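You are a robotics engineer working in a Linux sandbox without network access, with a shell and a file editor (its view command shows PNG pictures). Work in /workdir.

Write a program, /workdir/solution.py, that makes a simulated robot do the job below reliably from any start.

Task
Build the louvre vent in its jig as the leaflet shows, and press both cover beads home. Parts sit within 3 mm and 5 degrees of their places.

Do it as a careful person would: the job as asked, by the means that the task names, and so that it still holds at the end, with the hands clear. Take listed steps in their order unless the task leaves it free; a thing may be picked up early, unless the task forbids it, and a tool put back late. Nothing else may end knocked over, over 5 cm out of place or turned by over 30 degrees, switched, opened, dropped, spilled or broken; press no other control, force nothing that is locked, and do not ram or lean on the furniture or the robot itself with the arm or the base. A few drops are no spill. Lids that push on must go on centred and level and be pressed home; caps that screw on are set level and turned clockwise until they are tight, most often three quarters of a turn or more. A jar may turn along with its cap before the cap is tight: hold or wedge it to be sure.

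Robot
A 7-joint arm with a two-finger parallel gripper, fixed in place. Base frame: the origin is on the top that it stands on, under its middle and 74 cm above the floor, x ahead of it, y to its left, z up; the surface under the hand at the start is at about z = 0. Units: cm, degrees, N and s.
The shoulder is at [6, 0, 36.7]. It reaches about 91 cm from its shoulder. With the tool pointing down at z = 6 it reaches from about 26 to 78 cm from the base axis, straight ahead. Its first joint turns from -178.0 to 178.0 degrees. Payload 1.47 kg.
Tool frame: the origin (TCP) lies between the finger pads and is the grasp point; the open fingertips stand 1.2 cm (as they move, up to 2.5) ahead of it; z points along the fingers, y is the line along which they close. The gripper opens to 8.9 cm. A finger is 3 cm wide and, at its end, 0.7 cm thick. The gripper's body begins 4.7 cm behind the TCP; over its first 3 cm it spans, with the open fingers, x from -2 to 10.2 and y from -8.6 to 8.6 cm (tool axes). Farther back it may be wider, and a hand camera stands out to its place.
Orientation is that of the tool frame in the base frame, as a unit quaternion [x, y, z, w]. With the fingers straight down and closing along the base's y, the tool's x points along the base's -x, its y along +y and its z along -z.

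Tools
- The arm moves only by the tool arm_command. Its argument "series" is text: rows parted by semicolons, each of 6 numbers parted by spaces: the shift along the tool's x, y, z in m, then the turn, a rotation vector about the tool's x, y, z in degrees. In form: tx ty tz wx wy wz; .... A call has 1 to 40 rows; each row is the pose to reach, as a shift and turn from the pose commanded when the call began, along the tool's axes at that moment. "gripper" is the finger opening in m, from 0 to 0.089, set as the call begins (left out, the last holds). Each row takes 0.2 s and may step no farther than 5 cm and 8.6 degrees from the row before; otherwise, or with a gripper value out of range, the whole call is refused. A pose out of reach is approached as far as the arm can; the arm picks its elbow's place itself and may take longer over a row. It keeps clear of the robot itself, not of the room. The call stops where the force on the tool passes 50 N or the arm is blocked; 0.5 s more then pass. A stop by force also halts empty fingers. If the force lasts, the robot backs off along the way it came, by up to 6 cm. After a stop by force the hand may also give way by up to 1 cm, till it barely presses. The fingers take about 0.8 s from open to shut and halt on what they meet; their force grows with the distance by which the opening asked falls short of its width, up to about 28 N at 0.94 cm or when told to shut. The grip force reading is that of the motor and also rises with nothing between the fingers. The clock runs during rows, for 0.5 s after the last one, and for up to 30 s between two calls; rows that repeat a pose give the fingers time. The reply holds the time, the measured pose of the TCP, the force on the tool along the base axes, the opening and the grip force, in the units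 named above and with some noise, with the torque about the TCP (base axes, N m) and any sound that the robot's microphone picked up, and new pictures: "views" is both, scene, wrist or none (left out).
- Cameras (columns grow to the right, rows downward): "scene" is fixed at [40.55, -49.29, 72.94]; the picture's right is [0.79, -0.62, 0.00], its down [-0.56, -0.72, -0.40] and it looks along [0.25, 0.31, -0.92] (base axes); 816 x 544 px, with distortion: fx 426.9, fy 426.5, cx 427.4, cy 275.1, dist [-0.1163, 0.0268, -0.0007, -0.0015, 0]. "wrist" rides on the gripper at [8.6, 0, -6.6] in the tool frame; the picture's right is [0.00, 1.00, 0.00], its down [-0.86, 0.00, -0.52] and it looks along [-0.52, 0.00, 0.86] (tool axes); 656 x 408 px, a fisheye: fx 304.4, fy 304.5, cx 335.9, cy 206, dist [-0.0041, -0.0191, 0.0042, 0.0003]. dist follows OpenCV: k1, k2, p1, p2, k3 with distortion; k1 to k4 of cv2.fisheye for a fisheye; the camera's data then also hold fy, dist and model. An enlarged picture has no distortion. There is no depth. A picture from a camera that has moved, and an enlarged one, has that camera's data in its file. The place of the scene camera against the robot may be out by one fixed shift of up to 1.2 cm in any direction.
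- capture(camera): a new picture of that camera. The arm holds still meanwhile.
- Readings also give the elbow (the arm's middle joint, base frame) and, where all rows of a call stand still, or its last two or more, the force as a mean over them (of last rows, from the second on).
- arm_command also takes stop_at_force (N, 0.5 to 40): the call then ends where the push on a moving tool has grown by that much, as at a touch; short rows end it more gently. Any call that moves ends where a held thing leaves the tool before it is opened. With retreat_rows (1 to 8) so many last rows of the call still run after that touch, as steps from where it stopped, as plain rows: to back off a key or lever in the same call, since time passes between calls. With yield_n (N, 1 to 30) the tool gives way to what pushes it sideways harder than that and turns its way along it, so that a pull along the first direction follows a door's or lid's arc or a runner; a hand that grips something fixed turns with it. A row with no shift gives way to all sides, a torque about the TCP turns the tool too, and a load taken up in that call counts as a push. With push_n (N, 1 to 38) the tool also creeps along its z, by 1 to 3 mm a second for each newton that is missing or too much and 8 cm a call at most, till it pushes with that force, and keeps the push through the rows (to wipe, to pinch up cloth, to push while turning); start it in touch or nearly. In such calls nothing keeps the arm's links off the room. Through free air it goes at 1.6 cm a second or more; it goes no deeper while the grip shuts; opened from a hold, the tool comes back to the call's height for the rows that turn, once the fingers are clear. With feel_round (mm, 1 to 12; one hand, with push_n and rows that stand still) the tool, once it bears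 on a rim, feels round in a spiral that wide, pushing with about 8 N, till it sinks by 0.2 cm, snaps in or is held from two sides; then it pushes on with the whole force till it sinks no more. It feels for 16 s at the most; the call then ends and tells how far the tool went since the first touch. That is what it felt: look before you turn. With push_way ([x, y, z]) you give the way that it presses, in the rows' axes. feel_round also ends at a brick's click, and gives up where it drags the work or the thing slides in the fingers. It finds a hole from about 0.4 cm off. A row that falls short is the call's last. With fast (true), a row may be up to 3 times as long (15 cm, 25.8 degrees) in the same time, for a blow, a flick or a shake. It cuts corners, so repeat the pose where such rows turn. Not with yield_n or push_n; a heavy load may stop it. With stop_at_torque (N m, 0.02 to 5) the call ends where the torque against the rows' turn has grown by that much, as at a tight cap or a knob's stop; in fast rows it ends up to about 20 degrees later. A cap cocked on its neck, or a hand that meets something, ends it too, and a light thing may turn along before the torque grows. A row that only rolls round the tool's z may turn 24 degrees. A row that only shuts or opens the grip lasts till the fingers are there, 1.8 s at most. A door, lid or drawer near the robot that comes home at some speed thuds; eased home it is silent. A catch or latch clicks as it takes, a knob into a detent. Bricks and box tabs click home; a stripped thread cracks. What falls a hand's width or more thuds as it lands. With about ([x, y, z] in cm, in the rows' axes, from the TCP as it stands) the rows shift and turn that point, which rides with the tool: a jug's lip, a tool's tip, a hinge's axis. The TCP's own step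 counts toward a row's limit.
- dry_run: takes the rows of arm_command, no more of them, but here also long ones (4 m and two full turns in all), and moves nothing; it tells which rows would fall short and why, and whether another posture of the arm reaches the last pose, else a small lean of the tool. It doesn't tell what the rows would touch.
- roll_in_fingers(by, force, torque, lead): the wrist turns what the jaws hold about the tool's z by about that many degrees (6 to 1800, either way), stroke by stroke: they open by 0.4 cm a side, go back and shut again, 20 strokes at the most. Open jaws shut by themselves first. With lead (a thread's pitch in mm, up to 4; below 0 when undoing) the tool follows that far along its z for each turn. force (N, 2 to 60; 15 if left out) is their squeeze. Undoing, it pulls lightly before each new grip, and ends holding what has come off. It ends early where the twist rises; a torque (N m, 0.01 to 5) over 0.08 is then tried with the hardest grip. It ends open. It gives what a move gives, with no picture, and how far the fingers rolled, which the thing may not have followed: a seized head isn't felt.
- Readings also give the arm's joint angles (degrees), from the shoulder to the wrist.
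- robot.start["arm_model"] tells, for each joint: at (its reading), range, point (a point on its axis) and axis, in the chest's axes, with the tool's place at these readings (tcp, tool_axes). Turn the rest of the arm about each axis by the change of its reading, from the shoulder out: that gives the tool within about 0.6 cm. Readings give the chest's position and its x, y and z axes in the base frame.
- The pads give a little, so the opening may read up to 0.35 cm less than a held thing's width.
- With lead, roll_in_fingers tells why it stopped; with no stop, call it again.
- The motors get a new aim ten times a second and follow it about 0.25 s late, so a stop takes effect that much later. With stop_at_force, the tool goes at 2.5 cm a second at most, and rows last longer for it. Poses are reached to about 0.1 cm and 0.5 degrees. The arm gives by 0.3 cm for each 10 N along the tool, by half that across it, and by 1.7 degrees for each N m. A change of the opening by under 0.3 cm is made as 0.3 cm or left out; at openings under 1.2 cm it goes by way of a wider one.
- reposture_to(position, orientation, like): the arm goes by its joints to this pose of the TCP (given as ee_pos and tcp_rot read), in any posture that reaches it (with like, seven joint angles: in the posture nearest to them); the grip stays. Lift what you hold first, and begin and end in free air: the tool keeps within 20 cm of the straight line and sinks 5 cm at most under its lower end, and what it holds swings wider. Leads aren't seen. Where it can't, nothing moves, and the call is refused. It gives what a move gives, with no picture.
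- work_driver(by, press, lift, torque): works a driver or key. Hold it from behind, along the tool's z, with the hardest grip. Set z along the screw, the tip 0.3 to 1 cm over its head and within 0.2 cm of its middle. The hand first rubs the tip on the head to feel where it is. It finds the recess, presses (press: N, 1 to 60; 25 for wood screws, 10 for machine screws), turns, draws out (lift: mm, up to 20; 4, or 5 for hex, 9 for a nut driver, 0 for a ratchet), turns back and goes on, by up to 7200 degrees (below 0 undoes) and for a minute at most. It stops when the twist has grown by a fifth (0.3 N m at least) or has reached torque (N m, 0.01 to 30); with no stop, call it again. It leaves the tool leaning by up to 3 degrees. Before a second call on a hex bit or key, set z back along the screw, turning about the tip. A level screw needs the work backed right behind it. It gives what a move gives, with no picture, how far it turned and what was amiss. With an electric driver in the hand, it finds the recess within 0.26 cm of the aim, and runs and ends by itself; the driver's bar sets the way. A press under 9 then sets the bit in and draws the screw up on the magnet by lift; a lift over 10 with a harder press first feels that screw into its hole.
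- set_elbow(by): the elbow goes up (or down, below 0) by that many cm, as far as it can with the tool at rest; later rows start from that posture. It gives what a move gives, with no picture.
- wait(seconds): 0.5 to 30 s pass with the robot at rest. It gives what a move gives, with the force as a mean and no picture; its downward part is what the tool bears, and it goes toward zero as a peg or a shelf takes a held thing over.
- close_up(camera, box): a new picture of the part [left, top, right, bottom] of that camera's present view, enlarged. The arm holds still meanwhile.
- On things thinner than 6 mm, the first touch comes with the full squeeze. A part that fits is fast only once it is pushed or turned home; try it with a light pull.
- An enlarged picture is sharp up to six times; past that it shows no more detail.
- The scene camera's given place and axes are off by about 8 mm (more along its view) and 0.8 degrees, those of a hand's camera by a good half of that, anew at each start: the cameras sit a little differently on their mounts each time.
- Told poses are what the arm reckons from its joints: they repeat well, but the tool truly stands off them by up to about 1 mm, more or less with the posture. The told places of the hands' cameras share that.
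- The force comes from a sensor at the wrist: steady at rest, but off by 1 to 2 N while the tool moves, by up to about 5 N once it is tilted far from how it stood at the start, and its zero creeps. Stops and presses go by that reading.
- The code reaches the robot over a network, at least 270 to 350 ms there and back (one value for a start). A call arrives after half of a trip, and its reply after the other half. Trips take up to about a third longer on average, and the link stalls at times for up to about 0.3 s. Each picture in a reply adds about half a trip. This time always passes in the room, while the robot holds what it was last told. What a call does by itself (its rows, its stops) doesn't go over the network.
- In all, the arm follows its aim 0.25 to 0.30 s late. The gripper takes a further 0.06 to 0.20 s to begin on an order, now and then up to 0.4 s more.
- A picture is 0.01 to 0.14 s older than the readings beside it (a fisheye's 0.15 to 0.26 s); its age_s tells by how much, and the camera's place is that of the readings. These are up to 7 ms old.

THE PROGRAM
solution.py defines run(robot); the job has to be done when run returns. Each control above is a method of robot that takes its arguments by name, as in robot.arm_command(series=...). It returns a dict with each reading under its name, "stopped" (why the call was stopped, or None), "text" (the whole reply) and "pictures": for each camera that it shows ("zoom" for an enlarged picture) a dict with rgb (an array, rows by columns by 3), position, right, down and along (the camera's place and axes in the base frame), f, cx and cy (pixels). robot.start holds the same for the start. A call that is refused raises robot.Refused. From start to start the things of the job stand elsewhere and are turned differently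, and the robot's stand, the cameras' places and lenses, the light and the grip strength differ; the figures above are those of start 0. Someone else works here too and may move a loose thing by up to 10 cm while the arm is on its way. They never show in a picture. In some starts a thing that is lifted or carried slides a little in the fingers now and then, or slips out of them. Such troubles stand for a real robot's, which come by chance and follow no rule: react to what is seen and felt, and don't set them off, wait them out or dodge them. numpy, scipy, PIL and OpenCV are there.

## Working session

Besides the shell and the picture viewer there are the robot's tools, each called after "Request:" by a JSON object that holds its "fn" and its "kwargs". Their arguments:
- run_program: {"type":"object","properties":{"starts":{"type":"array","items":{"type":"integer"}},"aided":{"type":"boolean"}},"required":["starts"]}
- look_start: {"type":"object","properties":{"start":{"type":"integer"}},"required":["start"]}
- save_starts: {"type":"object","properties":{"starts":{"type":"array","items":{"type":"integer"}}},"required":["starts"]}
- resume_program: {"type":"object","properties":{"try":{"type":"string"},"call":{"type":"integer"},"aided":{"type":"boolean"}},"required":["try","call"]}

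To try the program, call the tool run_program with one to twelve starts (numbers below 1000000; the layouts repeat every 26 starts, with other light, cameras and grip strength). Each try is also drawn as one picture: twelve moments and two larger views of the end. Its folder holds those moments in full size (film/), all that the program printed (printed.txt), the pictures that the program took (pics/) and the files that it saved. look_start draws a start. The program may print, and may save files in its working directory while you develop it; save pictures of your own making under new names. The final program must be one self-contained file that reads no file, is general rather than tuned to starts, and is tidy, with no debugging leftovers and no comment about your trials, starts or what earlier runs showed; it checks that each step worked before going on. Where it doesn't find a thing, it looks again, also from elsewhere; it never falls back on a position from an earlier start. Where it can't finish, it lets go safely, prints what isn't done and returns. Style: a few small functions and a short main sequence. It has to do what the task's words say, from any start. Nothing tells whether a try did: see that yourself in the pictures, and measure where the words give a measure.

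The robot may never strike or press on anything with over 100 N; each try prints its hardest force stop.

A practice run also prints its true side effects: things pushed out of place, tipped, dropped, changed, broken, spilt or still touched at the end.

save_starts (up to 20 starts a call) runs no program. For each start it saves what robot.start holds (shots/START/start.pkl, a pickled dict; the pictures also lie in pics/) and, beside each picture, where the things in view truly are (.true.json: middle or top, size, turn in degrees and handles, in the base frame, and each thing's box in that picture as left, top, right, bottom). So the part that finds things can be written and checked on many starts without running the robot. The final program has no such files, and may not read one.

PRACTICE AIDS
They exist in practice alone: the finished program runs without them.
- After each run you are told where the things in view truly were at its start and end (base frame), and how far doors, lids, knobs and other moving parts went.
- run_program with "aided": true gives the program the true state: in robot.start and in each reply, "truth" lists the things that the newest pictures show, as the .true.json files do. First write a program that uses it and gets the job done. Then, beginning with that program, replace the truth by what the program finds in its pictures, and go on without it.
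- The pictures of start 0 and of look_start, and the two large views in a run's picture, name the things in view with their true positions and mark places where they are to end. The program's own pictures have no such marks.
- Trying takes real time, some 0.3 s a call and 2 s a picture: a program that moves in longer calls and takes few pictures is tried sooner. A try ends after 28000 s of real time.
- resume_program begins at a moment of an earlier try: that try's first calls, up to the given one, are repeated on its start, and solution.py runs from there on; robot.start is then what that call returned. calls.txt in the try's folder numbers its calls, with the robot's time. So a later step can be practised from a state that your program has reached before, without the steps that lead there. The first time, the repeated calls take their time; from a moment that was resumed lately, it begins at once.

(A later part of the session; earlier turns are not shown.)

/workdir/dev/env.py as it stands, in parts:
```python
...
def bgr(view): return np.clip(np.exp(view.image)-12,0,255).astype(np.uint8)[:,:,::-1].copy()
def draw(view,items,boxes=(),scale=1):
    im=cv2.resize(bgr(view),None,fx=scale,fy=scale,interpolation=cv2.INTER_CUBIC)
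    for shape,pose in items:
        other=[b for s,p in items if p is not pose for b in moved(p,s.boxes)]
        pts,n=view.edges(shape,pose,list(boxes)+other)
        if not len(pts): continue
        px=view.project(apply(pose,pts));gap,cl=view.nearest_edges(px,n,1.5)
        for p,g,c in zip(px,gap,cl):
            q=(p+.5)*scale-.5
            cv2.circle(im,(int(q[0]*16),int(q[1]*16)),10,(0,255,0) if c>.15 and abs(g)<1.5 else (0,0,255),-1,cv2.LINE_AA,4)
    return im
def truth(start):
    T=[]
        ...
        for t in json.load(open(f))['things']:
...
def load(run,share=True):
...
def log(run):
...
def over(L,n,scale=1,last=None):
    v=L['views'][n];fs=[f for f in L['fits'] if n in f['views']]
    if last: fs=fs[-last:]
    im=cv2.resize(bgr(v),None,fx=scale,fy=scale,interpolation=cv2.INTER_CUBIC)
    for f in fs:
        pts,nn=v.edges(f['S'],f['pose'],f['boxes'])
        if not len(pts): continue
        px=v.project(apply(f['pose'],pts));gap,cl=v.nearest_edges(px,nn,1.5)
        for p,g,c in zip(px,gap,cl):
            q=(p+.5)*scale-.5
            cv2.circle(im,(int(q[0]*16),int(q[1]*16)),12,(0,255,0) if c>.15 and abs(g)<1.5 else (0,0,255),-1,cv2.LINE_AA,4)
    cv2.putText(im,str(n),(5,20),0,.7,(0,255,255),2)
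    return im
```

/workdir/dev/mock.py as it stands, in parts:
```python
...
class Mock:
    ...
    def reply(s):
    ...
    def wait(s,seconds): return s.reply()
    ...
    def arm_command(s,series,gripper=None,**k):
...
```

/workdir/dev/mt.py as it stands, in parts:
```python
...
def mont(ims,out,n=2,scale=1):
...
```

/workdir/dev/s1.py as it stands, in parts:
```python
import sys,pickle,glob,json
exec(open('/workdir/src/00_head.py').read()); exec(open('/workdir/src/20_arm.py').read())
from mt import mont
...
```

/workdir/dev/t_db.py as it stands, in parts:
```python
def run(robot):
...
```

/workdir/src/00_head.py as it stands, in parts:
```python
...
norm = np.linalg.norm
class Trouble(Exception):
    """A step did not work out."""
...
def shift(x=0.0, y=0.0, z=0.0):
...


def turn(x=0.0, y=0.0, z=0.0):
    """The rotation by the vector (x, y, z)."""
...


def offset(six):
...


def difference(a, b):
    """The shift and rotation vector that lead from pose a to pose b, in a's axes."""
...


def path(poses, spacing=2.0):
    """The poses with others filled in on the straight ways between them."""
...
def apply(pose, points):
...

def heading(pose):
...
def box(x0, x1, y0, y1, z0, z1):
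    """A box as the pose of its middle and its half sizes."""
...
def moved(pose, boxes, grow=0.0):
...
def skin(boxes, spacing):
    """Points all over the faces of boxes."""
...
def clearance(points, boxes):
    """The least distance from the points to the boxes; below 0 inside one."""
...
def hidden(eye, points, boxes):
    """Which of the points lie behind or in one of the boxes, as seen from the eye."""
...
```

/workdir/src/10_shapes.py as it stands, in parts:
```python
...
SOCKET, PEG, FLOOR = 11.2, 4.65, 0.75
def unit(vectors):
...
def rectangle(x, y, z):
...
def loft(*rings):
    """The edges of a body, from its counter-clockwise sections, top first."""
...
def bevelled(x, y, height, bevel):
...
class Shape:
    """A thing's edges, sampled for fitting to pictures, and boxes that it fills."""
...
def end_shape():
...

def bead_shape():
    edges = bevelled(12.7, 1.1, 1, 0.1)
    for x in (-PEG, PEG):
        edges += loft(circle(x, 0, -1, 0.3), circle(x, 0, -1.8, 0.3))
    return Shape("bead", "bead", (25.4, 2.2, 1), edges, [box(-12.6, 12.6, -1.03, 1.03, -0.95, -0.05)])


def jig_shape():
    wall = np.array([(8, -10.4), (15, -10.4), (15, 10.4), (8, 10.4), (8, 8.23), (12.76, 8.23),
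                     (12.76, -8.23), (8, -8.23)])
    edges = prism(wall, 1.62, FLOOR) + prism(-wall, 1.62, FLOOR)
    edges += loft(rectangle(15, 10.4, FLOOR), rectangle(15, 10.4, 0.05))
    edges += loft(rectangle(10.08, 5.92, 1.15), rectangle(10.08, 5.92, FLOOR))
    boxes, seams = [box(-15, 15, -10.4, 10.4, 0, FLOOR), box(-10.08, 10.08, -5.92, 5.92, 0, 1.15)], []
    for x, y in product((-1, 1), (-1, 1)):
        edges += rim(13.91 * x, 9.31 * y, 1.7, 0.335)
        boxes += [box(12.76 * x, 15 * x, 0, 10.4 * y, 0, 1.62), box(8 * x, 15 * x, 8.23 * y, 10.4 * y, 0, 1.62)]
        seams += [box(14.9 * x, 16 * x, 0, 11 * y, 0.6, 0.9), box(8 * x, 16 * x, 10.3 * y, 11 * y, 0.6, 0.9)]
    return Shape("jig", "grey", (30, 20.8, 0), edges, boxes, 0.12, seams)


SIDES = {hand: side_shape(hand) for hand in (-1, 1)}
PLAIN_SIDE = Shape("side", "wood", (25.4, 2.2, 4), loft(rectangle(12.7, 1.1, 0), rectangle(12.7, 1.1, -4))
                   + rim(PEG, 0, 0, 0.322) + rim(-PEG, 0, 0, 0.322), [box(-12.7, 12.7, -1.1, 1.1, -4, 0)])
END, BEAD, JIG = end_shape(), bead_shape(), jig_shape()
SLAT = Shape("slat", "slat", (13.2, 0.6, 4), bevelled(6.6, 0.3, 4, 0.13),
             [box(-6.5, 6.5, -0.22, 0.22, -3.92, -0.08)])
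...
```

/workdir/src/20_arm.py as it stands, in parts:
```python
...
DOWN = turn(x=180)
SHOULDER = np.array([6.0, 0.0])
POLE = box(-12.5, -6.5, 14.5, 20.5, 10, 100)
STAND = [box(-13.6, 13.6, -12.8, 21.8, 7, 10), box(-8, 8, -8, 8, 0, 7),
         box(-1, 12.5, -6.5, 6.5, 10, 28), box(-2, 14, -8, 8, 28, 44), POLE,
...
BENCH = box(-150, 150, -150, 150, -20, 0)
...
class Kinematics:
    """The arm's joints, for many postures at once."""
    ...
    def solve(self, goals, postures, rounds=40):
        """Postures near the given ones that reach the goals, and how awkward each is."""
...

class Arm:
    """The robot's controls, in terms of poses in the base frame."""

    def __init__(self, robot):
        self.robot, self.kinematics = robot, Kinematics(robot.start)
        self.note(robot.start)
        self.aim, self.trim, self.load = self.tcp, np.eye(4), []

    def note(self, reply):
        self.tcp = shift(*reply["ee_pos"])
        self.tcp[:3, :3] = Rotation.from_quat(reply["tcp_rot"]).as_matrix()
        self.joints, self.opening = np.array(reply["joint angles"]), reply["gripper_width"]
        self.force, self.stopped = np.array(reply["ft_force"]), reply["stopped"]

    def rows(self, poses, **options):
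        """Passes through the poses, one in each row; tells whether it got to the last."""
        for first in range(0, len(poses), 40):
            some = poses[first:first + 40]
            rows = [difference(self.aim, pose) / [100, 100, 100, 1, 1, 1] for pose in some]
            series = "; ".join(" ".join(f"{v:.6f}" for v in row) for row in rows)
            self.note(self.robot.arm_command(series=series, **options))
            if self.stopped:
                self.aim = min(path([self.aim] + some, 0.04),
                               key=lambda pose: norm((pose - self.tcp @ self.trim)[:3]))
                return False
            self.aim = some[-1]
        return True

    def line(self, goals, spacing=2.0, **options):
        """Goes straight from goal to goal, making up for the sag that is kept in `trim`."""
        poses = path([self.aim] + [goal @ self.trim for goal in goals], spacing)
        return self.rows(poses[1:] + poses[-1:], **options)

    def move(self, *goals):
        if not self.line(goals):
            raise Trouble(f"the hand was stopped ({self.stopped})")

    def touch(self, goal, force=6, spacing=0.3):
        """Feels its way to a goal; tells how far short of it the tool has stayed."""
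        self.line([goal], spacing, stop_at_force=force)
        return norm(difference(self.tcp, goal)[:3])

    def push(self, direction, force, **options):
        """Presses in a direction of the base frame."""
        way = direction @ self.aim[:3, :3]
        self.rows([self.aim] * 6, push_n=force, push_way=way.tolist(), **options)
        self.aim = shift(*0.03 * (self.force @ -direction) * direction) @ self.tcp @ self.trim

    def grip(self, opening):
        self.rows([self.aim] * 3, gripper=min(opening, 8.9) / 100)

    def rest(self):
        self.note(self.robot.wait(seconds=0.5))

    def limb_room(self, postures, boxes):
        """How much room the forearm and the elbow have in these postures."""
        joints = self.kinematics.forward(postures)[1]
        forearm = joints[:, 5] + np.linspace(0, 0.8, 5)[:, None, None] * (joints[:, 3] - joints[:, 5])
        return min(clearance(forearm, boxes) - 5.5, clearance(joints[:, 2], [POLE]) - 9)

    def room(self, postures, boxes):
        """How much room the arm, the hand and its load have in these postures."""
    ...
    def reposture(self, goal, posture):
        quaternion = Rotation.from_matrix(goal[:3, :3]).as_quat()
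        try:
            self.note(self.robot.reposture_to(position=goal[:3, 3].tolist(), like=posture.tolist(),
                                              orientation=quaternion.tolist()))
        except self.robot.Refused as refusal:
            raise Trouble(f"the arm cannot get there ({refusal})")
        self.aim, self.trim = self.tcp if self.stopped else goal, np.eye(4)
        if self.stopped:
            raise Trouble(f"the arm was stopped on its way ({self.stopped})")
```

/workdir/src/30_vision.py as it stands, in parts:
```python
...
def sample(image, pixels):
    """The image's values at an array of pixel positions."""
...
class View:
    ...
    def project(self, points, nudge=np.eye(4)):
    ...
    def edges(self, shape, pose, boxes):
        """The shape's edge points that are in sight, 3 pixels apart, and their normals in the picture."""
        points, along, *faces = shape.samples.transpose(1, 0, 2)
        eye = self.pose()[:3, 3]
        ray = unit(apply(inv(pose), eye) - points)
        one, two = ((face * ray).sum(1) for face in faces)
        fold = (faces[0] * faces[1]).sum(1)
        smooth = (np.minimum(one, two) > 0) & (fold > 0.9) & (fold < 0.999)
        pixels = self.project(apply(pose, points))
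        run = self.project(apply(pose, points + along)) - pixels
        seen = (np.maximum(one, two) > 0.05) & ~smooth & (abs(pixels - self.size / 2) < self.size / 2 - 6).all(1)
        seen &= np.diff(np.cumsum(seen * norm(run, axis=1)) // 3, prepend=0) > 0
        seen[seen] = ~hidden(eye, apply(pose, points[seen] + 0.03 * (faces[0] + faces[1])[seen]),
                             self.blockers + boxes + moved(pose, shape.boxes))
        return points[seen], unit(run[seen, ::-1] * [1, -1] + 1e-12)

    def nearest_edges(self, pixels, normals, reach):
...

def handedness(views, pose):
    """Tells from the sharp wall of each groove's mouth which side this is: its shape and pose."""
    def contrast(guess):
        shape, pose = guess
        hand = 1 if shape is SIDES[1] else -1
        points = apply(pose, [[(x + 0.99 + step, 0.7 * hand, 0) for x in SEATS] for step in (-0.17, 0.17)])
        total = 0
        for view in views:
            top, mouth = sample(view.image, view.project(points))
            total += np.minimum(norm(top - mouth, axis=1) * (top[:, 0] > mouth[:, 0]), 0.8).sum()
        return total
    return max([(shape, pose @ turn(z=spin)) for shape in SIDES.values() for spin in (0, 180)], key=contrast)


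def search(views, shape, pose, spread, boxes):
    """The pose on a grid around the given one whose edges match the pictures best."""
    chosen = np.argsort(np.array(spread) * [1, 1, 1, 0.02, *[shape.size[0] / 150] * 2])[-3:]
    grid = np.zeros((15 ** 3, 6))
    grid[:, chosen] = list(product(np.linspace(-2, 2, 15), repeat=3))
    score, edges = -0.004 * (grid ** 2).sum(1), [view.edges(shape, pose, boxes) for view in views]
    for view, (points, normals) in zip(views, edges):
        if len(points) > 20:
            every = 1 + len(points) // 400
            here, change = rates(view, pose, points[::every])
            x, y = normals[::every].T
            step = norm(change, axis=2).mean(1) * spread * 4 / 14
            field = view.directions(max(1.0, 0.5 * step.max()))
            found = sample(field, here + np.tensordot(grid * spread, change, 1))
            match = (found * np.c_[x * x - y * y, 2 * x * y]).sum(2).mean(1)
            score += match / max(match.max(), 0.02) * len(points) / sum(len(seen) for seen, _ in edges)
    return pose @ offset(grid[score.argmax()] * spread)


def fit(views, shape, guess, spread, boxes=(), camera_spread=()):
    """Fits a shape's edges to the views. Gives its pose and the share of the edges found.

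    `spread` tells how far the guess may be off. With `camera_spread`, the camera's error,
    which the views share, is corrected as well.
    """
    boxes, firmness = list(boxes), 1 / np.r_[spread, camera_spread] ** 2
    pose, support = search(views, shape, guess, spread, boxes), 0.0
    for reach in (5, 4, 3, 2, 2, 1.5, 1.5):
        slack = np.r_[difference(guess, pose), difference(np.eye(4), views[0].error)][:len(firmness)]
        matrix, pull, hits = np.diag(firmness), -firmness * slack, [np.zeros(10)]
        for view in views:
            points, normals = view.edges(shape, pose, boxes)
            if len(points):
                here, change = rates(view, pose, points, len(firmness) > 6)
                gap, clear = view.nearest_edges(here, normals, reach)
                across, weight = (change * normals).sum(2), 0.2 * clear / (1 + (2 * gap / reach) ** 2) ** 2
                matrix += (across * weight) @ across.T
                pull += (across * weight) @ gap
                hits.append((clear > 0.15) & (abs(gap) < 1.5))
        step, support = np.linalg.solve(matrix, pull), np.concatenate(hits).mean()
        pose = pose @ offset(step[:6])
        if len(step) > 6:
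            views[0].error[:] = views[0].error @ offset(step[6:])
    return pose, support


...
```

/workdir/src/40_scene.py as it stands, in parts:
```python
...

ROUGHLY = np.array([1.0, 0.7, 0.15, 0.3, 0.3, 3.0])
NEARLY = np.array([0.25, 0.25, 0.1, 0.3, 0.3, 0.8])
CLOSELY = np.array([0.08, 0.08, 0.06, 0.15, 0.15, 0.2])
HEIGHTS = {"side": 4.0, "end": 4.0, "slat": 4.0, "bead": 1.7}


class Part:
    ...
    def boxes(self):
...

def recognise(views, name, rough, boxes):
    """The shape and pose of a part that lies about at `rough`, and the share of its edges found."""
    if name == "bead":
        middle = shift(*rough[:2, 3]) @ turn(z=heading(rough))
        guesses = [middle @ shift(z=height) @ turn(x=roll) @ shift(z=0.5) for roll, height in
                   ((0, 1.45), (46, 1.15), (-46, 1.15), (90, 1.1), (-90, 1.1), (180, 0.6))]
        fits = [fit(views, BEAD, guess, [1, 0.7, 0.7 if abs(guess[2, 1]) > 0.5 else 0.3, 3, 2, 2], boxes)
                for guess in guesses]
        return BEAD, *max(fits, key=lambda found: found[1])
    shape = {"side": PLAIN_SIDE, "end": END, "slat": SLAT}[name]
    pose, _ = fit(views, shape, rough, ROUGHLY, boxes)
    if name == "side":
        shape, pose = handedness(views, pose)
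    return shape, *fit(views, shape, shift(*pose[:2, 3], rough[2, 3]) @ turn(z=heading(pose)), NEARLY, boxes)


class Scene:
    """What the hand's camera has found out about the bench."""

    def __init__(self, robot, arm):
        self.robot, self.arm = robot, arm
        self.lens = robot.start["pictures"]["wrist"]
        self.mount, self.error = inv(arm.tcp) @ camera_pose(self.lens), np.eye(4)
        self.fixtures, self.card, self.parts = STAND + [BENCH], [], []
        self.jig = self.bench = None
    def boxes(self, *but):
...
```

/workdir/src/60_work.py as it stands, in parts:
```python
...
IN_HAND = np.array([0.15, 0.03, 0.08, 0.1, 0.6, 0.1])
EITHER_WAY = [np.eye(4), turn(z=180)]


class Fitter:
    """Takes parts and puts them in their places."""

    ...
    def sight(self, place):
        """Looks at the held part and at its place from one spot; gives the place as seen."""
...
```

Request:
{"fn": "run_program", "kwargs": {"starts": [24]}}

```text
start 24: the program ran to its end; ended at 99 s after 57 calls; force stops 0; side effects: none; picture: runs/016_start24/film.png
truly, at the start (base frame, cm): louvre slat middle [40.0, -34.3, 2.5], turned -90.0 degrees; louvre slat middle [40.0, -37.8, 2.5], turned -90.0 degrees; louvre slat middle [40.0, -41.3, 2.5], turned -90.0 degrees; louvre slat middle [40.0, -44.8, 2.5], turned -90.0 degrees; louvre slat middle [40.0, -48.3, 2.5], turned -90.0 degrees; louvre slat middle [40.0, -51.8, 2.5], turned -90.0 degrees; louvre side middle [28.4, 6.0, 2.0], turned -11.0 degrees; louvre end middle [23.4, -42.4, 2.0], turned -35.0 degrees; louvre side middle [30.6, 12.4, 2.0], turned 0.0 degrees; louvre end middle [9.7, -43.7, 2.0], turned 21.0 degrees; cover bead middle [38.9, 20.5, 1.2], turned -6.0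 degrees; cover bead middle [40.0, 26.7, 1.2], turned 0.0 degrees; leaflet middle [57.5, -5.1, 13.3], turned -87.0 degrees
truly, at the end (base frame, cm): louvre slat middle [40.0, -34.3, 2.5], turned -90.0 degrees; louvre slat middle [40.0, -37.8, 2.5], turned -90.0 degrees; louvre slat middle [40.0, -41.3, 2.5], turned -90.0 degrees; louvre slat middle [40.0, -44.8, 2.5], turned -90.0 degrees; louvre slat middle [40.0, -48.3, 2.5], turned -90.0 degrees; louvre slat middle [40.0, -51.8, 2.5], turned -90.0 degrees; louvre side middle [28.4, 6.0, 2.0], turned -11.0 degrees; louvre end middle [23.4, -42.4, 2.0], turned -35.0 degrees; louvre side middle [30.6, 12.4, 2.0], turned 0.0 degrees; louvre end middle [9.7, -43.7, 2.0], turned 21.0 degrees; cover bead middle [38.9, 20.5, 1.2], turned -6.0 degrees; cover bead middle [40.0, 26.7, 1.2], turned 0.0 degrees; leaflet middle [57.5, -5.1, 13.3], turned -87.0 degrees
  0.01  0.02 -0.11 -0.02  0.08] [-22.8  -8.2  -2.4 151.3  -0.7  36.8 -44.5]
yawstep            [ 0.04  0.05  0.01 -0.11 -0.02 -0.07] [-22.8  -7.7  -2.4 151.5  -0.7  36.2 -44.5]
yawstep            [-0.06  0.02  0.02 -0.11 -0.02 -0.22] [-22.8  -7.3  -2.4 151.7  -0.6  35.5 -44.6]
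yawstep            [-0.04  0.01  0.02  0.02 -0.11  0.1 ] [-22.8  -6.8  -2.4 151.8  -0.6  34.9 -44.1]
yawstep            [-0.02  0.05  0.06  0.   -0.   -0.05] [-22.8  -6.2  -2.4 151.9  -0.6  34.2 -44.1]
yawstep            [-0.04  0.04 -0.03  0.   -0.   -0.2 ] [-22.7  -5.8  -2.5 152.   -0.6  33.8 -44.1]
yawback            [-0.01  0.01  0.02  0.02 -0.11 -0.05] [-22.7  -5.2  -2.5 152.2  -0.5  33.  -44.1]
yawback            [ 0.    0.02  0.04 -0.11 -0.02  0.1 ] [-22.7  -4.6  -2.5 152.3  -0.5  32.3 -44.1]
yawback            [-0.    0.01 -0.02  0.   -0.    0.25] [-22.7  -4.2  -2.5 152.3  -0.5  31.8 -44.1]
yawback            [ 0.01  0.01  0.02  0.02 -0.11 -0.07] [-22.6  -3.6  -2.5 152.4  -0.4  31.1 -44.7]
yawback            [-0.    0.06  0.04 -0.11 -0.02  0.08] [-22.6  -3.   -2.5 152.5  -0.4  30.5 -44.7]
ystep              [-0.03  0.01 -0.04  0.   -0.    0.08] [-22.6  -2.5  -2.6 152.6  -0.4  30.  -44.7]
ystep              [-0.04 -0.04  0.04  0.02 -0.11  0.08] [-22.6  -1.9  -2.6 152.7  -0.3  29.2 -44.8]
ystep              [ 0.02 -0.03  0.03 -0.11 -0.02  0.08] [-22.6  -1.3  -2.6 152.7  -0.3  28.6 -44.8]
ystep              [-0.02 -0.   -0.03  0.02 -0.11  0.08] [-22.6  -0.8  -2.7 152.7  -0.2  28.1 -45. ]
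yback              [-0.    0.06 -0.01  0.02 -0.11  0.08] [-22.6  -0.2  -2.7 152.7  -0.2  27.4 -45. ]
yback              [ 0.03  0.    0.   -0.11 -0.02  0.08] [-22.5   0.4  -2.6 152.8  -0.1  26.8 -44.9]
yback              [ 0.01  0.04  0.02  0.02 -0.11  0.08] [-22.5   1.   -2.6 152.9   0.   26.1 -45. ]
yback              [ 0.03  0.    0.06  0.02 -0.11  0.08] [-22.5   1.6  -2.6 153.    0.   25.4 -44.9]
reposture          [ 0.03  0.03 -0.01 -0.13  0.09  0.19] [-22.2  -9.8  -3.  150.9  -0.8  38.8 -44.3]
   down1           [-0.03 -0.03 -0.03 -0.13  0.09  0.19] [-22.2  -8.4  -3.  151.5  -0.7  36.7 -44.4]
reposture          [ 0.01  0.03 -0.03 -0.02  0.11 -0.15] [-21.9  -9.8  -3.4 150.8  -0.8  38.8 -44.7]
   down1           [ 0.01  0.05  0.01 -0.02  0.11 -0.15] [-21.8  -8.2  -3.4 151.4  -0.7  36.7 -44.8]
reposture          [ 0.02  0.01  0.    0.09  0.13 -0.17] [-21.6  -9.7  -3.7 150.8  -0.7  38.9 -44.8]
   down1           [ 0.03  0.    0.02  0.09  0.13 -0.17] [-21.5  -8.2  -3.8 151.4  -0.6  36.8 -44.9]
```

```bash
cd /workdir && cat runs/016*/printed.txt | cut -c1-200
```

```text
['stopped', 'text', 'time_s', 'ee_pos', 'tcp_rot', 'ft_force', 'mean force', 'wrist_torque', 'gripper_width', 'gripper_force', 'joint angles', 'elbow', 'chest position', 'chest axes', 'pictures']
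start              [ 0.    0.02 -0.03  0.04 -0.23  0.08] [-25.3  -9.7   0.2 150.7  -0.2  39.  -44.8]
yaw+               [ 0.01  0.01 -0.02  0.04 -0.23 -0.04] [-25.2  -9.7   0.1 150.8  -0.2  39.  -44.9]
   down1           [ 0.02  0.02  0.06  0.04 -0.23  0.08] [-25.1  -8.    0.1 151.2  -0.2  36.9 -44.8]
yaw-               [ 0.06  0.02  0.01  0.04 -0.23  0.19] [-25.1  -9.6   0.  150.6  -0.2  39.1 -44.6]
   down1           [-0.01 -0.    0.03  0.04 -0.23  0.19] [-25.   -8.1   0.  151.2  -0.3  37.  -44.7]
roll+              [ 0.01 -0.06  0.01  0.21  0.15  0.08] [-24.8  -9.8  -0.3 150.9   0.2  38.9 -45.2]
   down1           [ 0.04 -0.01  0.    0.21  0.15  0.08] [-24.8  -8.2  -0.4 151.3   0.3  36.9 -45.3]
roll-              [ 0.03 -0.02  0.    0.   -0.    0.08] [-24.5  -9.8  -0.6 150.9  -0.2  38.9 -44.8]
   down1           [-0.01 -0.   -0.03 -0.11 -0.02  0.08] [-24.5  -8.3  -0.6 151.4  -0.3  36.9 -44.8]
y+                 [ 0.   -0.04 -0.01 -0.11 -0.02  0.08] [-24.1  -9.9  -0.9 151.   -0.4  38.9 -44.6]
   down1           [ 0.01 -0.01  0.04 -0.11 -0.02  0.08] [-24.1  -8.1  -1.  151.4  -0.3  36.7 -44.7]
y-                 [-0.03  0.04  0.02  0.   -0.    0.19] [-23.7  -9.8  -1.4 150.9  -0.5  38.9 -44.7]
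   down1           [-0.03 -0.   -0.03 -0.11 -0.02  0.08] [-23.7  -8.3  -1.5 151.4  -0.5  36.9 -44.7]
x+                 [ 0.04 -0.01 -0.02 -0.11 -0.02  0.08] [-23.4  -9.8  -1.7 150.9  -0.5  38.9 -44.5]
   down1           [ 0.01  0.    0.01 -0.11 -0.02  0.08] [-23.3  -8.2  -1.8 151.4  -0.5  36.8 -44.6]
z-                 [-0.05  0.02  0.02  0.   -0.    0.08] [-22.9  -9.8  -2.4 150.9  -0.7  38.8 -44.5]
   down1           [ 0.03  0.01  0.02 -0.11 -0.02  0.08] [-22.8  -8.2  -2.4 151.3  -0.7  36.8 -44.5]
yawstep            [ 0.04  0.05  0.01 -0.11 -0.02 -0.07] [-22.8  -7.7  -2.4 151.5  -0.7  36.2 -44.5]
yawstep            [-0.06  0.02  0.02 -0.11 -0.02 -0.22] [-22.8  -7.3  -2.4 151.7  -0.6  35.5 -44.6]
yawstep            [-0.04  0.01  0.02  0.02 -0.11  0.1 ] [-22.8  -6.8  -2.4 151.8  -0.6  34.9 -44.1]
yawstep            [-0.02  0.05  0.06  0.   -0.   -0.05] [-22.8  -6.2  -2.4 151.9  -0.6  34.2 -44.1]
yawstep            [-0.04  0.04 -0.03  0.   -0.   -0.2 ] [-22.7  -5.8  -2.5 152.   -0.6  33.8 -44.1]
yawback            [-0.01  0.01  0.02  0.02 -0.11 -0.05] [-22.7  -5.2  -2.5 152.2  -0.5  33.  -44.1]
yawback            [ 0.    0.02  0.04 -0.11 -0.02  0.1 ] [-22.7  -4.6  -2.5 152.3  -0.5  32.3 -44.1]
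yawback            [-0.    0.01 -0.02  0.   -0.    0.25] [-22.7  -4.2  -2.5 152.3  -0.5  31.8 -44.1]
yawback            [ 0.01  0.01  0.02  0.02 -0.11 -0.07] [-22.6  -3.6  -2.5 152.4  -0.4  31.1 -44.7]
yawback            [-0.    0.06  0.04 -0.11 -0.02  0.08] [-22.6  -3.   -2.5 152.5  -0.4  30.5 -44.7]
ystep              [-0.03  0.01 -0.04  0.   -0.    0.08] [-22.6  -2.5  -2.6 152.6  -0.4  30.  -44.7]
ystep              [-0.04 -0.04  0.04  0.02 -0.11  0.08] [-22.6  -1.9  -2.6 152.7  -0.3  29.2 -44.8]
ystep              [ 0.02 -0.03  0.03 -0.11 -0.02  0.08] [-22.6  -1.3  -2.6 152.7  -0.3  28.6 -44.8]
ystep              [-0.02 -0.   -0.03  0.02 -0.11  0.08] [-22.6  -0.8  -2.7 152.7  -0.2  28.1 -45. ]
yback              [-0.    0.06 -0.01  0.02 -0.11  0.08] [-22.6  -0.2  -2.7 152.7  -0.2  27.4 -45. ]
yback              [ 0.03  0.    0.   -0.11 -0.02  0.08] [-22.5   0.4  -2.6 152.8  -0.1  26.8 -44.9]
yback              [ 0.01  0.04  0.02  0.02 -0.11  0.08] [-22.5   1.   -2.6 152.9   0.   26.1 -45. ]
yback              [ 0.03  0.    0.06  0.02 -0.11  0.08] [-22.5   1.6  -2.6 153.    0.   25.4 -44.9]
reposture          [ 0.03  0.03 -0.01 -0.13  0.09  0.19] [-22.2  -9.8  -3.  150.9  -0.8  38.8 -44.3]
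   down1           [-0.03 -0.03 -0.03 -0.13  0.09  0.19] [-22.2  -8.4  -3.  151.5  -0.7  36.7 -44.4]
reposture          [ 0.01  0.03 -0.03 -0.02  0.11 -0.15] [-21.9  -9.8  -3.4 150.8  -0.8  38.8 -44.7]
   down1           [ 0.01  0.05  0.01 -0.02  0.11 -0.15] [-21.8  -8.2  -3.4 151.4  -0.7  36.7 -44.8]
reposture          [ 0.02  0.01  0.    0.09  0.13 -0.17] [-21.6  -9.7  -3.7 150.8  -0.7  38.9 -44.8]
   down1           [ 0.03  0.    0.02  0.09  0.13 -0.17] [-21.5  -8.2  -3.8 151.4  -0.6  36.8 -44.9]
```

```bash
cd /workdir
cd dev; cat > b1.py <<'E'
from env import *
ims=[bgr(log('014')['views'][44])]
L=log('015');ims+=[bgr(L['views'][60])]
for r in ('012_start13','013_start8','013_start16','013_start3'):
    D=load(r)
    for name,pose,v in D['parts']:
        if name=='bead': ims.append(bgr(v))
mont(ims,'/workdir/pics/m.png',5,.6)
E
python3 b1.py
```

```text
(no output)
```

View /workdir/pics/m.png

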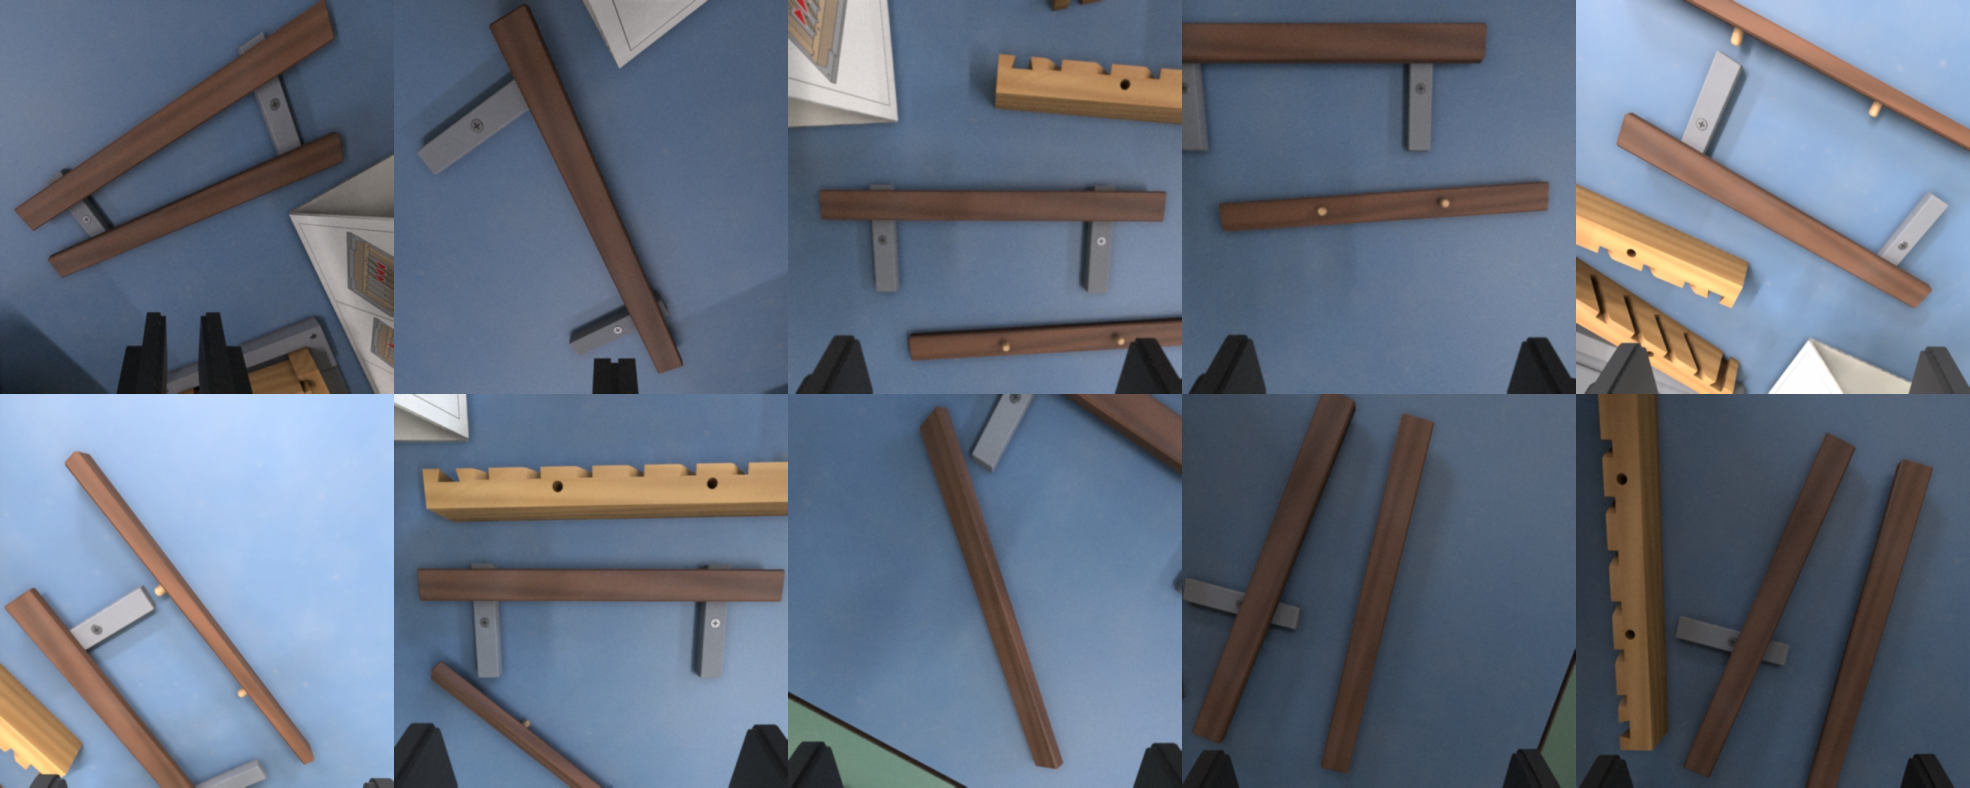

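```bash
cd /workdir && python3 - <<'E'
p='src/20_arm.py';s=open(p).read()
a=s.index('class Arm:');b=s.index('    def limb_room')
s=s[:a]+'''class Arm:
    """The robot's controls, in terms of poses in the base frame."""

    def __init__(self, robot):
        self.robot, self.kinematics = robot, Kinematics(robot.start)
        self.load, self.snaps = [], 0
        self.note(robot.start)
        self.aim = self.tcp

    def note(self, reply):
        self.tcp = shift(*reply["ee_pos"])
        self.tcp[:3, :3] = Rotation.from_quat(reply["tcp_rot"]).as_matrix()
        self.joints, self.opening = np.array(reply["joint angles"]), reply["gripper_width"]
        self.force, self.stopped = np.array(reply["ft_force"]), reply["stopped"]
        self.snaps += "snap" in reply["text"].partition("heard:")[2]

    def rows(self, poses, **options):
        """Passes through the poses, one in each row; tells whether it got to the last."""
        for first in range(0, len(poses), 40):
            some = poses[first:first + 40]
            rows = [difference(self.aim, pose) / [100, 100, 100, 1, 1, 1] for pose in some]
            series = "; ".join(" ".join(f"{v:.6f}" for v in row) for row in rows)
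            self.note(self.robot.arm_command(series=series, **options))
            if self.stopped:
                self.aim = min(path([self.aim] + some, 0.04), key=lambda pose: norm(pose - self.tcp))
                return False
            self.aim = some[-1]
        return True

    def line(self, goals, spacing=2.0, **options):
        """Goes straight from goal to goal."""
        return self.rows(path([self.aim, *goals], spacing)[1:] + [goals[-1]], **options)

    def move(self, *goals):
        if not self.line(goals):
            raise Trouble(f"the hand was stopped ({self.stopped})")

    def touch(self, goals, force=6, spacing=0.3):
        """Feels its way through the goals; tells how far short of the last the tool has stayed."""
        self.line(goals, spacing, stop_at_force=force)
        return norm(difference(self.tcp, goals[-1])[:3])

    def push(self, direction, force):
        """Presses in a direction of the base frame."""
        self.rows([self.aim] * 6, push_n=force, push_way=(direction @ self.aim[:3, :3]).tolist())
        self.aim = shift(*GIVE * force * direction) @ self.tcp

    def grip(self, opening):
        self.rows([self.aim] * 3, gripper=min(opening, 8.9) / 100)

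    def rest(self):
        self.note(self.robot.wait(seconds=0.5))

'''+s[b:]
s=s.replace("self.aim, self.trim = self.tcp if self.stopped else goal, np.eye(4)","self.aim = self.tcp if self.stopped else goal")
s=s.replace("SHOULDER = np.array([6.0, 0.0])\n","SHOULDER = np.array([6.0, 0.0])\nGIVE = 0.03  # cm for each newton along the tool\n")
open(p,'w').write(s)

p='src/30_vision.py';s=open(p).read()
s=s.replace('''        """The shape's edge points that are in sight, 3 pixels apart, and their normals in the picture."""''',
'''        """The shape's edge points in sight, their normals in the picture, and how surely each shows."""''')
s=s.replace('''        return points[seen], unit(run[seen, ::-1] * [1, -1] + 1e-12)
''','''        inner = (np.minimum(one, two) > 0) & (fold < 0.999)
        return points[seen], unit(run[seen, ::-1] * [1, -1] + 1e-12), np.where(inner[seen], 0.15, 1)
''')
s=s.replace("for view, (points, normals) in zip(views, edges):","for view, (points, normals, _) in zip(views, edges):").replace("sum(len(seen) for seen, _ in edges)","sum(len(seen[0]) for seen in edges)")
s=s.replace('''    pose, support = search(views, shape, guess, spread, boxes), 0.0
''','''    pose = search(views, shape, guess, spread, boxes)
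''')
s=s.replace("matrix, pull, hits = np.diag(firmness), -firmness * slack, [np.zeros(10)]","matrix, pull, found, sought = np.diag(firmness), -firmness * slack, 0, 10")
s=s.replace("            points, normals = view.edges(shape, pose, boxes)\n            if len(points):","            points, normals, sure = view.edges(shape, pose, boxes)\n            if len(points):")
s=s.replace("                hits.append((clear > 0.15) & (abs(gap) < 1.5))\n        step, support = np.linalg.solve(matrix, pull), np.concatenate(hits).mean()","                found, sought = found + sure @ ((clear > 0.15) & (abs(gap) < 1.5)), sought + sure.sum()\n        step = np.linalg.solve(matrix, pull)")
s=s.replace("    return pose, support\n","    return pose, found / sought\n")
a=s.index('def handedness');b=s.index('def search')
s=s[:a]+s[b:]
open(p,'w').write(s)

p='src/10_shapes.py';s=open(p).read()
a=s.index('def bead_shape');b=s.index('def jig_shape')
s=s[:a]+s[b:]
a=s.index('PLAIN_SIDE =');b=s.index('SLAT = Shape')
s=s[:a]+'''PLAIN_SIDE = Shape("side", "wood", (25.4, 2.2, 4), loft(rectangle(12.7, 1.1, 0), rectangle(12.7, 1.1, -4)),
                   [box(-12.7, 12.7, -1.1, 1.1, -4, 0)])
END, JIG = end_shape(), jig_shape()
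BEAD = Shape("bead", "bead", (25.4, 2.2, 1), bevelled(12.7, 1.1, 1, 0.1),
             [box(-12.6, 12.6, -1.03, 1.03, -0.95, -0.05)])
PEG_TIPS = np.array([(-PEG, 0, -1.7), (PEG, 0, -1.7)])
'''+s[b:]
open(p,'w').write(s)

p='src/40_scene.py';s=open(p).read()
a=s.index('def recognise');b=s.index('class Scene')
s=s[:a]+'''def rolled(shape, angle):
    """The turn of a part about the line along its middle."""
    return shift(z=-shape.size[2] / 2) @ turn(x=angle) @ shift(z=shape.size[2] / 2)


def dropped(shape, pose, boxes):
    """The pose at the height where the part comes to lie on the boxes."""
    points, pose = skin(shape.boxes, 0.7), shift(z=9 - pose[2, 3]) @ pose
    for step in (0.4, 0.05):
        while clearance(apply(shift(z=-step) @ pose, points), boxes) > 0:
            pose = shift(z=-step) @ pose
    return pose


def pegs_seen(views, pose):
    """How much the places of a bead's pegs look like light wood, where they are in sight."""
    total = 0.0
    for view in views:
        tips, top = apply(pose, PEG_TIPS), apply(pose, [(x, 0, -0.5) for x in (-7, -2, 2, 7)])
        shown = ~hidden(view.pose()[:3, 3], tips, view.blockers + moved(pose, BEAD.boxes, 0.15))
        peg, body = (sample(view.image, view.project(points))[:, 0] for points in (tips, top))
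        wooden = (peg[:, 0] - peg[:, 2] > 0.2) & (peg[:, 1] - np.median(body[:, 1]) > 0.25)
        total += (wooden - 0.5) @ shown
    return total


def recognise(views, name, rough, boxes):
    """The shape and pose of a part that lies about at `rough`, and the share of its edges found."""
    plain = PLAIN[name]
    middle = shift(*apply(rough, [0, 0, -plain.size[2] / 2])) @ turn(z=heading(rough)) @ shift(z=plain.size[2] / 2)
    guesses = [rough] + [dropped(plain, middle @ rolled(plain, roll), under)
                         for roll in ROLLS[name] for under in (boxes, [BENCH])]
    if name == "bead":
        guesses.append(shift(z=1.8 - middle[2, 3]) @ middle)
    pose, share = rough, 0
    for k, guess in enumerate(guesses):
        if share < 0.93 and all(norm(guess - other) > 0.25 for other in guesses[:k]):
            pose, share = max((pose, share), fit(views, plain, guess, ROUGHLY, boxes), key=lambda found: found[1])
    ways = sorted((pose, pose @ rolled(plain, 180)), key=lambda way: -way[2, 2])
    if name == "side":
        fits = [(shape, *fit(views, shape, way @ spin, CLOSELY, boxes))
                for shape in SIDES.values() for way in ways for spin in EITHER_WAY]
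        return max(fits, key=lambda found: found[2])
    return plain, max(ways, key=lambda way: pegs_seen(views, way)) if name == "bead" else ways[0], share


'''+s[b:]
s=s.replace('''ROUGHLY = np.array([1.0, 0.7, 0.15, 0.3, 0.3, 3.0])''','''ROUGHLY = np.array([1.0, 0.7, 0.25, 2.0, 1.0, 3.0])''')
s=s.replace('''HEIGHTS = {"side": 4.0, "end": 4.0, "slat": 4.0, "bead": 1.7}
''','''EITHER_WAY = [np.eye(4), turn(z=180)]
PLAIN = {shape.name: shape for shape in (PLAIN_SIDE, END, SLAT, BEAD)}
ROLLS = {"side": (0, 90), "end": (0, 90), "slat": (0, 90), "bead": (0, 46, -46, 90)}
HEIGHTS = {"side": 4.0, "end": 4.0, "slat": 4.0, "bead": 1.7}
''')
open(p,'w').write(s)
E
cd dev; sed -i 's/pts,n=view.edges/pts,n,_=view.edges/; s/pts,nn=v.edges/pts,nn,_=v.edges/' env.py
cat > b2.py <<'E'
from env import *
for r in ('012_start13','013_start8','013_start16','013_start3','013_start14','013_start23'):
    D=load(r);n=int(r.split('start')[1]);T=truth(n)
    err={13:[-.12,-.31,-.33,-.14,-.43,-.40],3:[.14,-.29,-.13,-.31,.25,.29],8:[.18,.12,-.39,-.01,-.05,-.68],14:[-.06,-.33,.80,-.63,-.07,.25],16:[-.10,.17,.96,-.25,-.09,-.28],23:[.31,.01,-.73,-.60,.41,-.40]}[n]
    D['survey'][0].error[:]=offset(err)
    for name,pose,v in D['parts']:
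        t=min([t for t in T if name in t['name']],key=lambda t:norm(t['centre'][:2]-pose[:2,3]))
        views=[v]+[w for nm,p,w in D['parts'] if w is not v and (abs(w.project(pose[None,:3,3])-328)<280).all()][:1]
        for label,vs in (('near',views),('far',D['survey'])):
            t0=time.time();sh,p,s=recognise(vs,name,pose,D['fixtures'])
            c=apply(p,[0,0,-sh.size[2]/2])
            print(n,name,label,len(vs),f"share {s:.2f} hand {1 if sh is SIDES[1] else -1} roll {np.degrees(np.arctan2(p[2,1],p[2,2])):.0f} tilt {t['tilt']} dyaw {(heading(p)-t['yaw']-90*(name=='end')+180)%360-180:.1f}",c-t['centre'],f'{time.time()-t0:.1f}s')
E
python3 b2.py
```

```text
13 side near 2 share 0.89 hand -1 roll 2 tilt 0 dyaw -0.3 [-0.11  0.18 -0.06] 2.0s
13 side far 9 share 0.85 hand -1 roll -0 tilt 0 dyaw -0.1 [-0.18  0.1  -0.12] 5.5s
13 side near 2 share 0.87 hand 1 roll -3 tilt 0 dyaw 0.2 [-0.05  0.04 -0.05] 2.7s
13 side far 9 share 0.89 hand 1 roll 180 tilt 0 dyaw -179.7 [-0.03  0.02 -0.07] 7.1s
13 end near 1 share 0.97 hand -1 roll -0 tilt 0 dyaw -179.8 [-0.06  0.03  0.05] 0.1s
13 end far 9 share 0.84 hand -1 roll -0 tilt 0 dyaw -179.6 [-0.08 -0.   -0.07] 0.7s
13 end near 1 share 0.98 hand -1 roll -0 tilt 0 dyaw -179.8 [-0.01  0.05  0.06] 0.1s
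13 end far 9 share 0.89 hand -1 roll 0 tilt 0 dyaw -179.8 [-0.01  0.08  0.01] 0.6sTraceback (most recent call last):
  File "/workdir/dev/b2.py", line 10, in <module>
    t0=time.time();sh,p,s=recognise(vs,name,pose,D['fixtures'])
                          ~~~~~~~~~^^^^^^^^^^^^^^^^^^^^^^^^^^^^
  File "/workdir/src/40_scene.py", line 82, in recognise
    return plain, max(ways, key=lambda way: pegs_seen(views, way)) if name == "bead" else ways[0], share
                  ~~~^^^^^^^^^^^^^^^^^^^^^^^^^^^^^^^^^^^^^^^^^^^^^
  File "/workdir/src/40_scene.py", line 82, in <lambda>
    return plain, max(ways, key=lambda way: pegs_seen(views, way)) if name == "bead" else ways[0], share
                                            ~~~~~~~~~^^^^^^^^^^^^
  File "/workdir/src/40_scene.py", line 60, in pegs_seen
    wooden = (peg[:, 0] - peg[:, 2] > 0.2) & (peg[:, 1] - np.median(body[:, 1]) > 0.25)
              ~~~^^^^^^
IndexError: too many indices for array: array is 1-dimensional, but 2 were indexed
```

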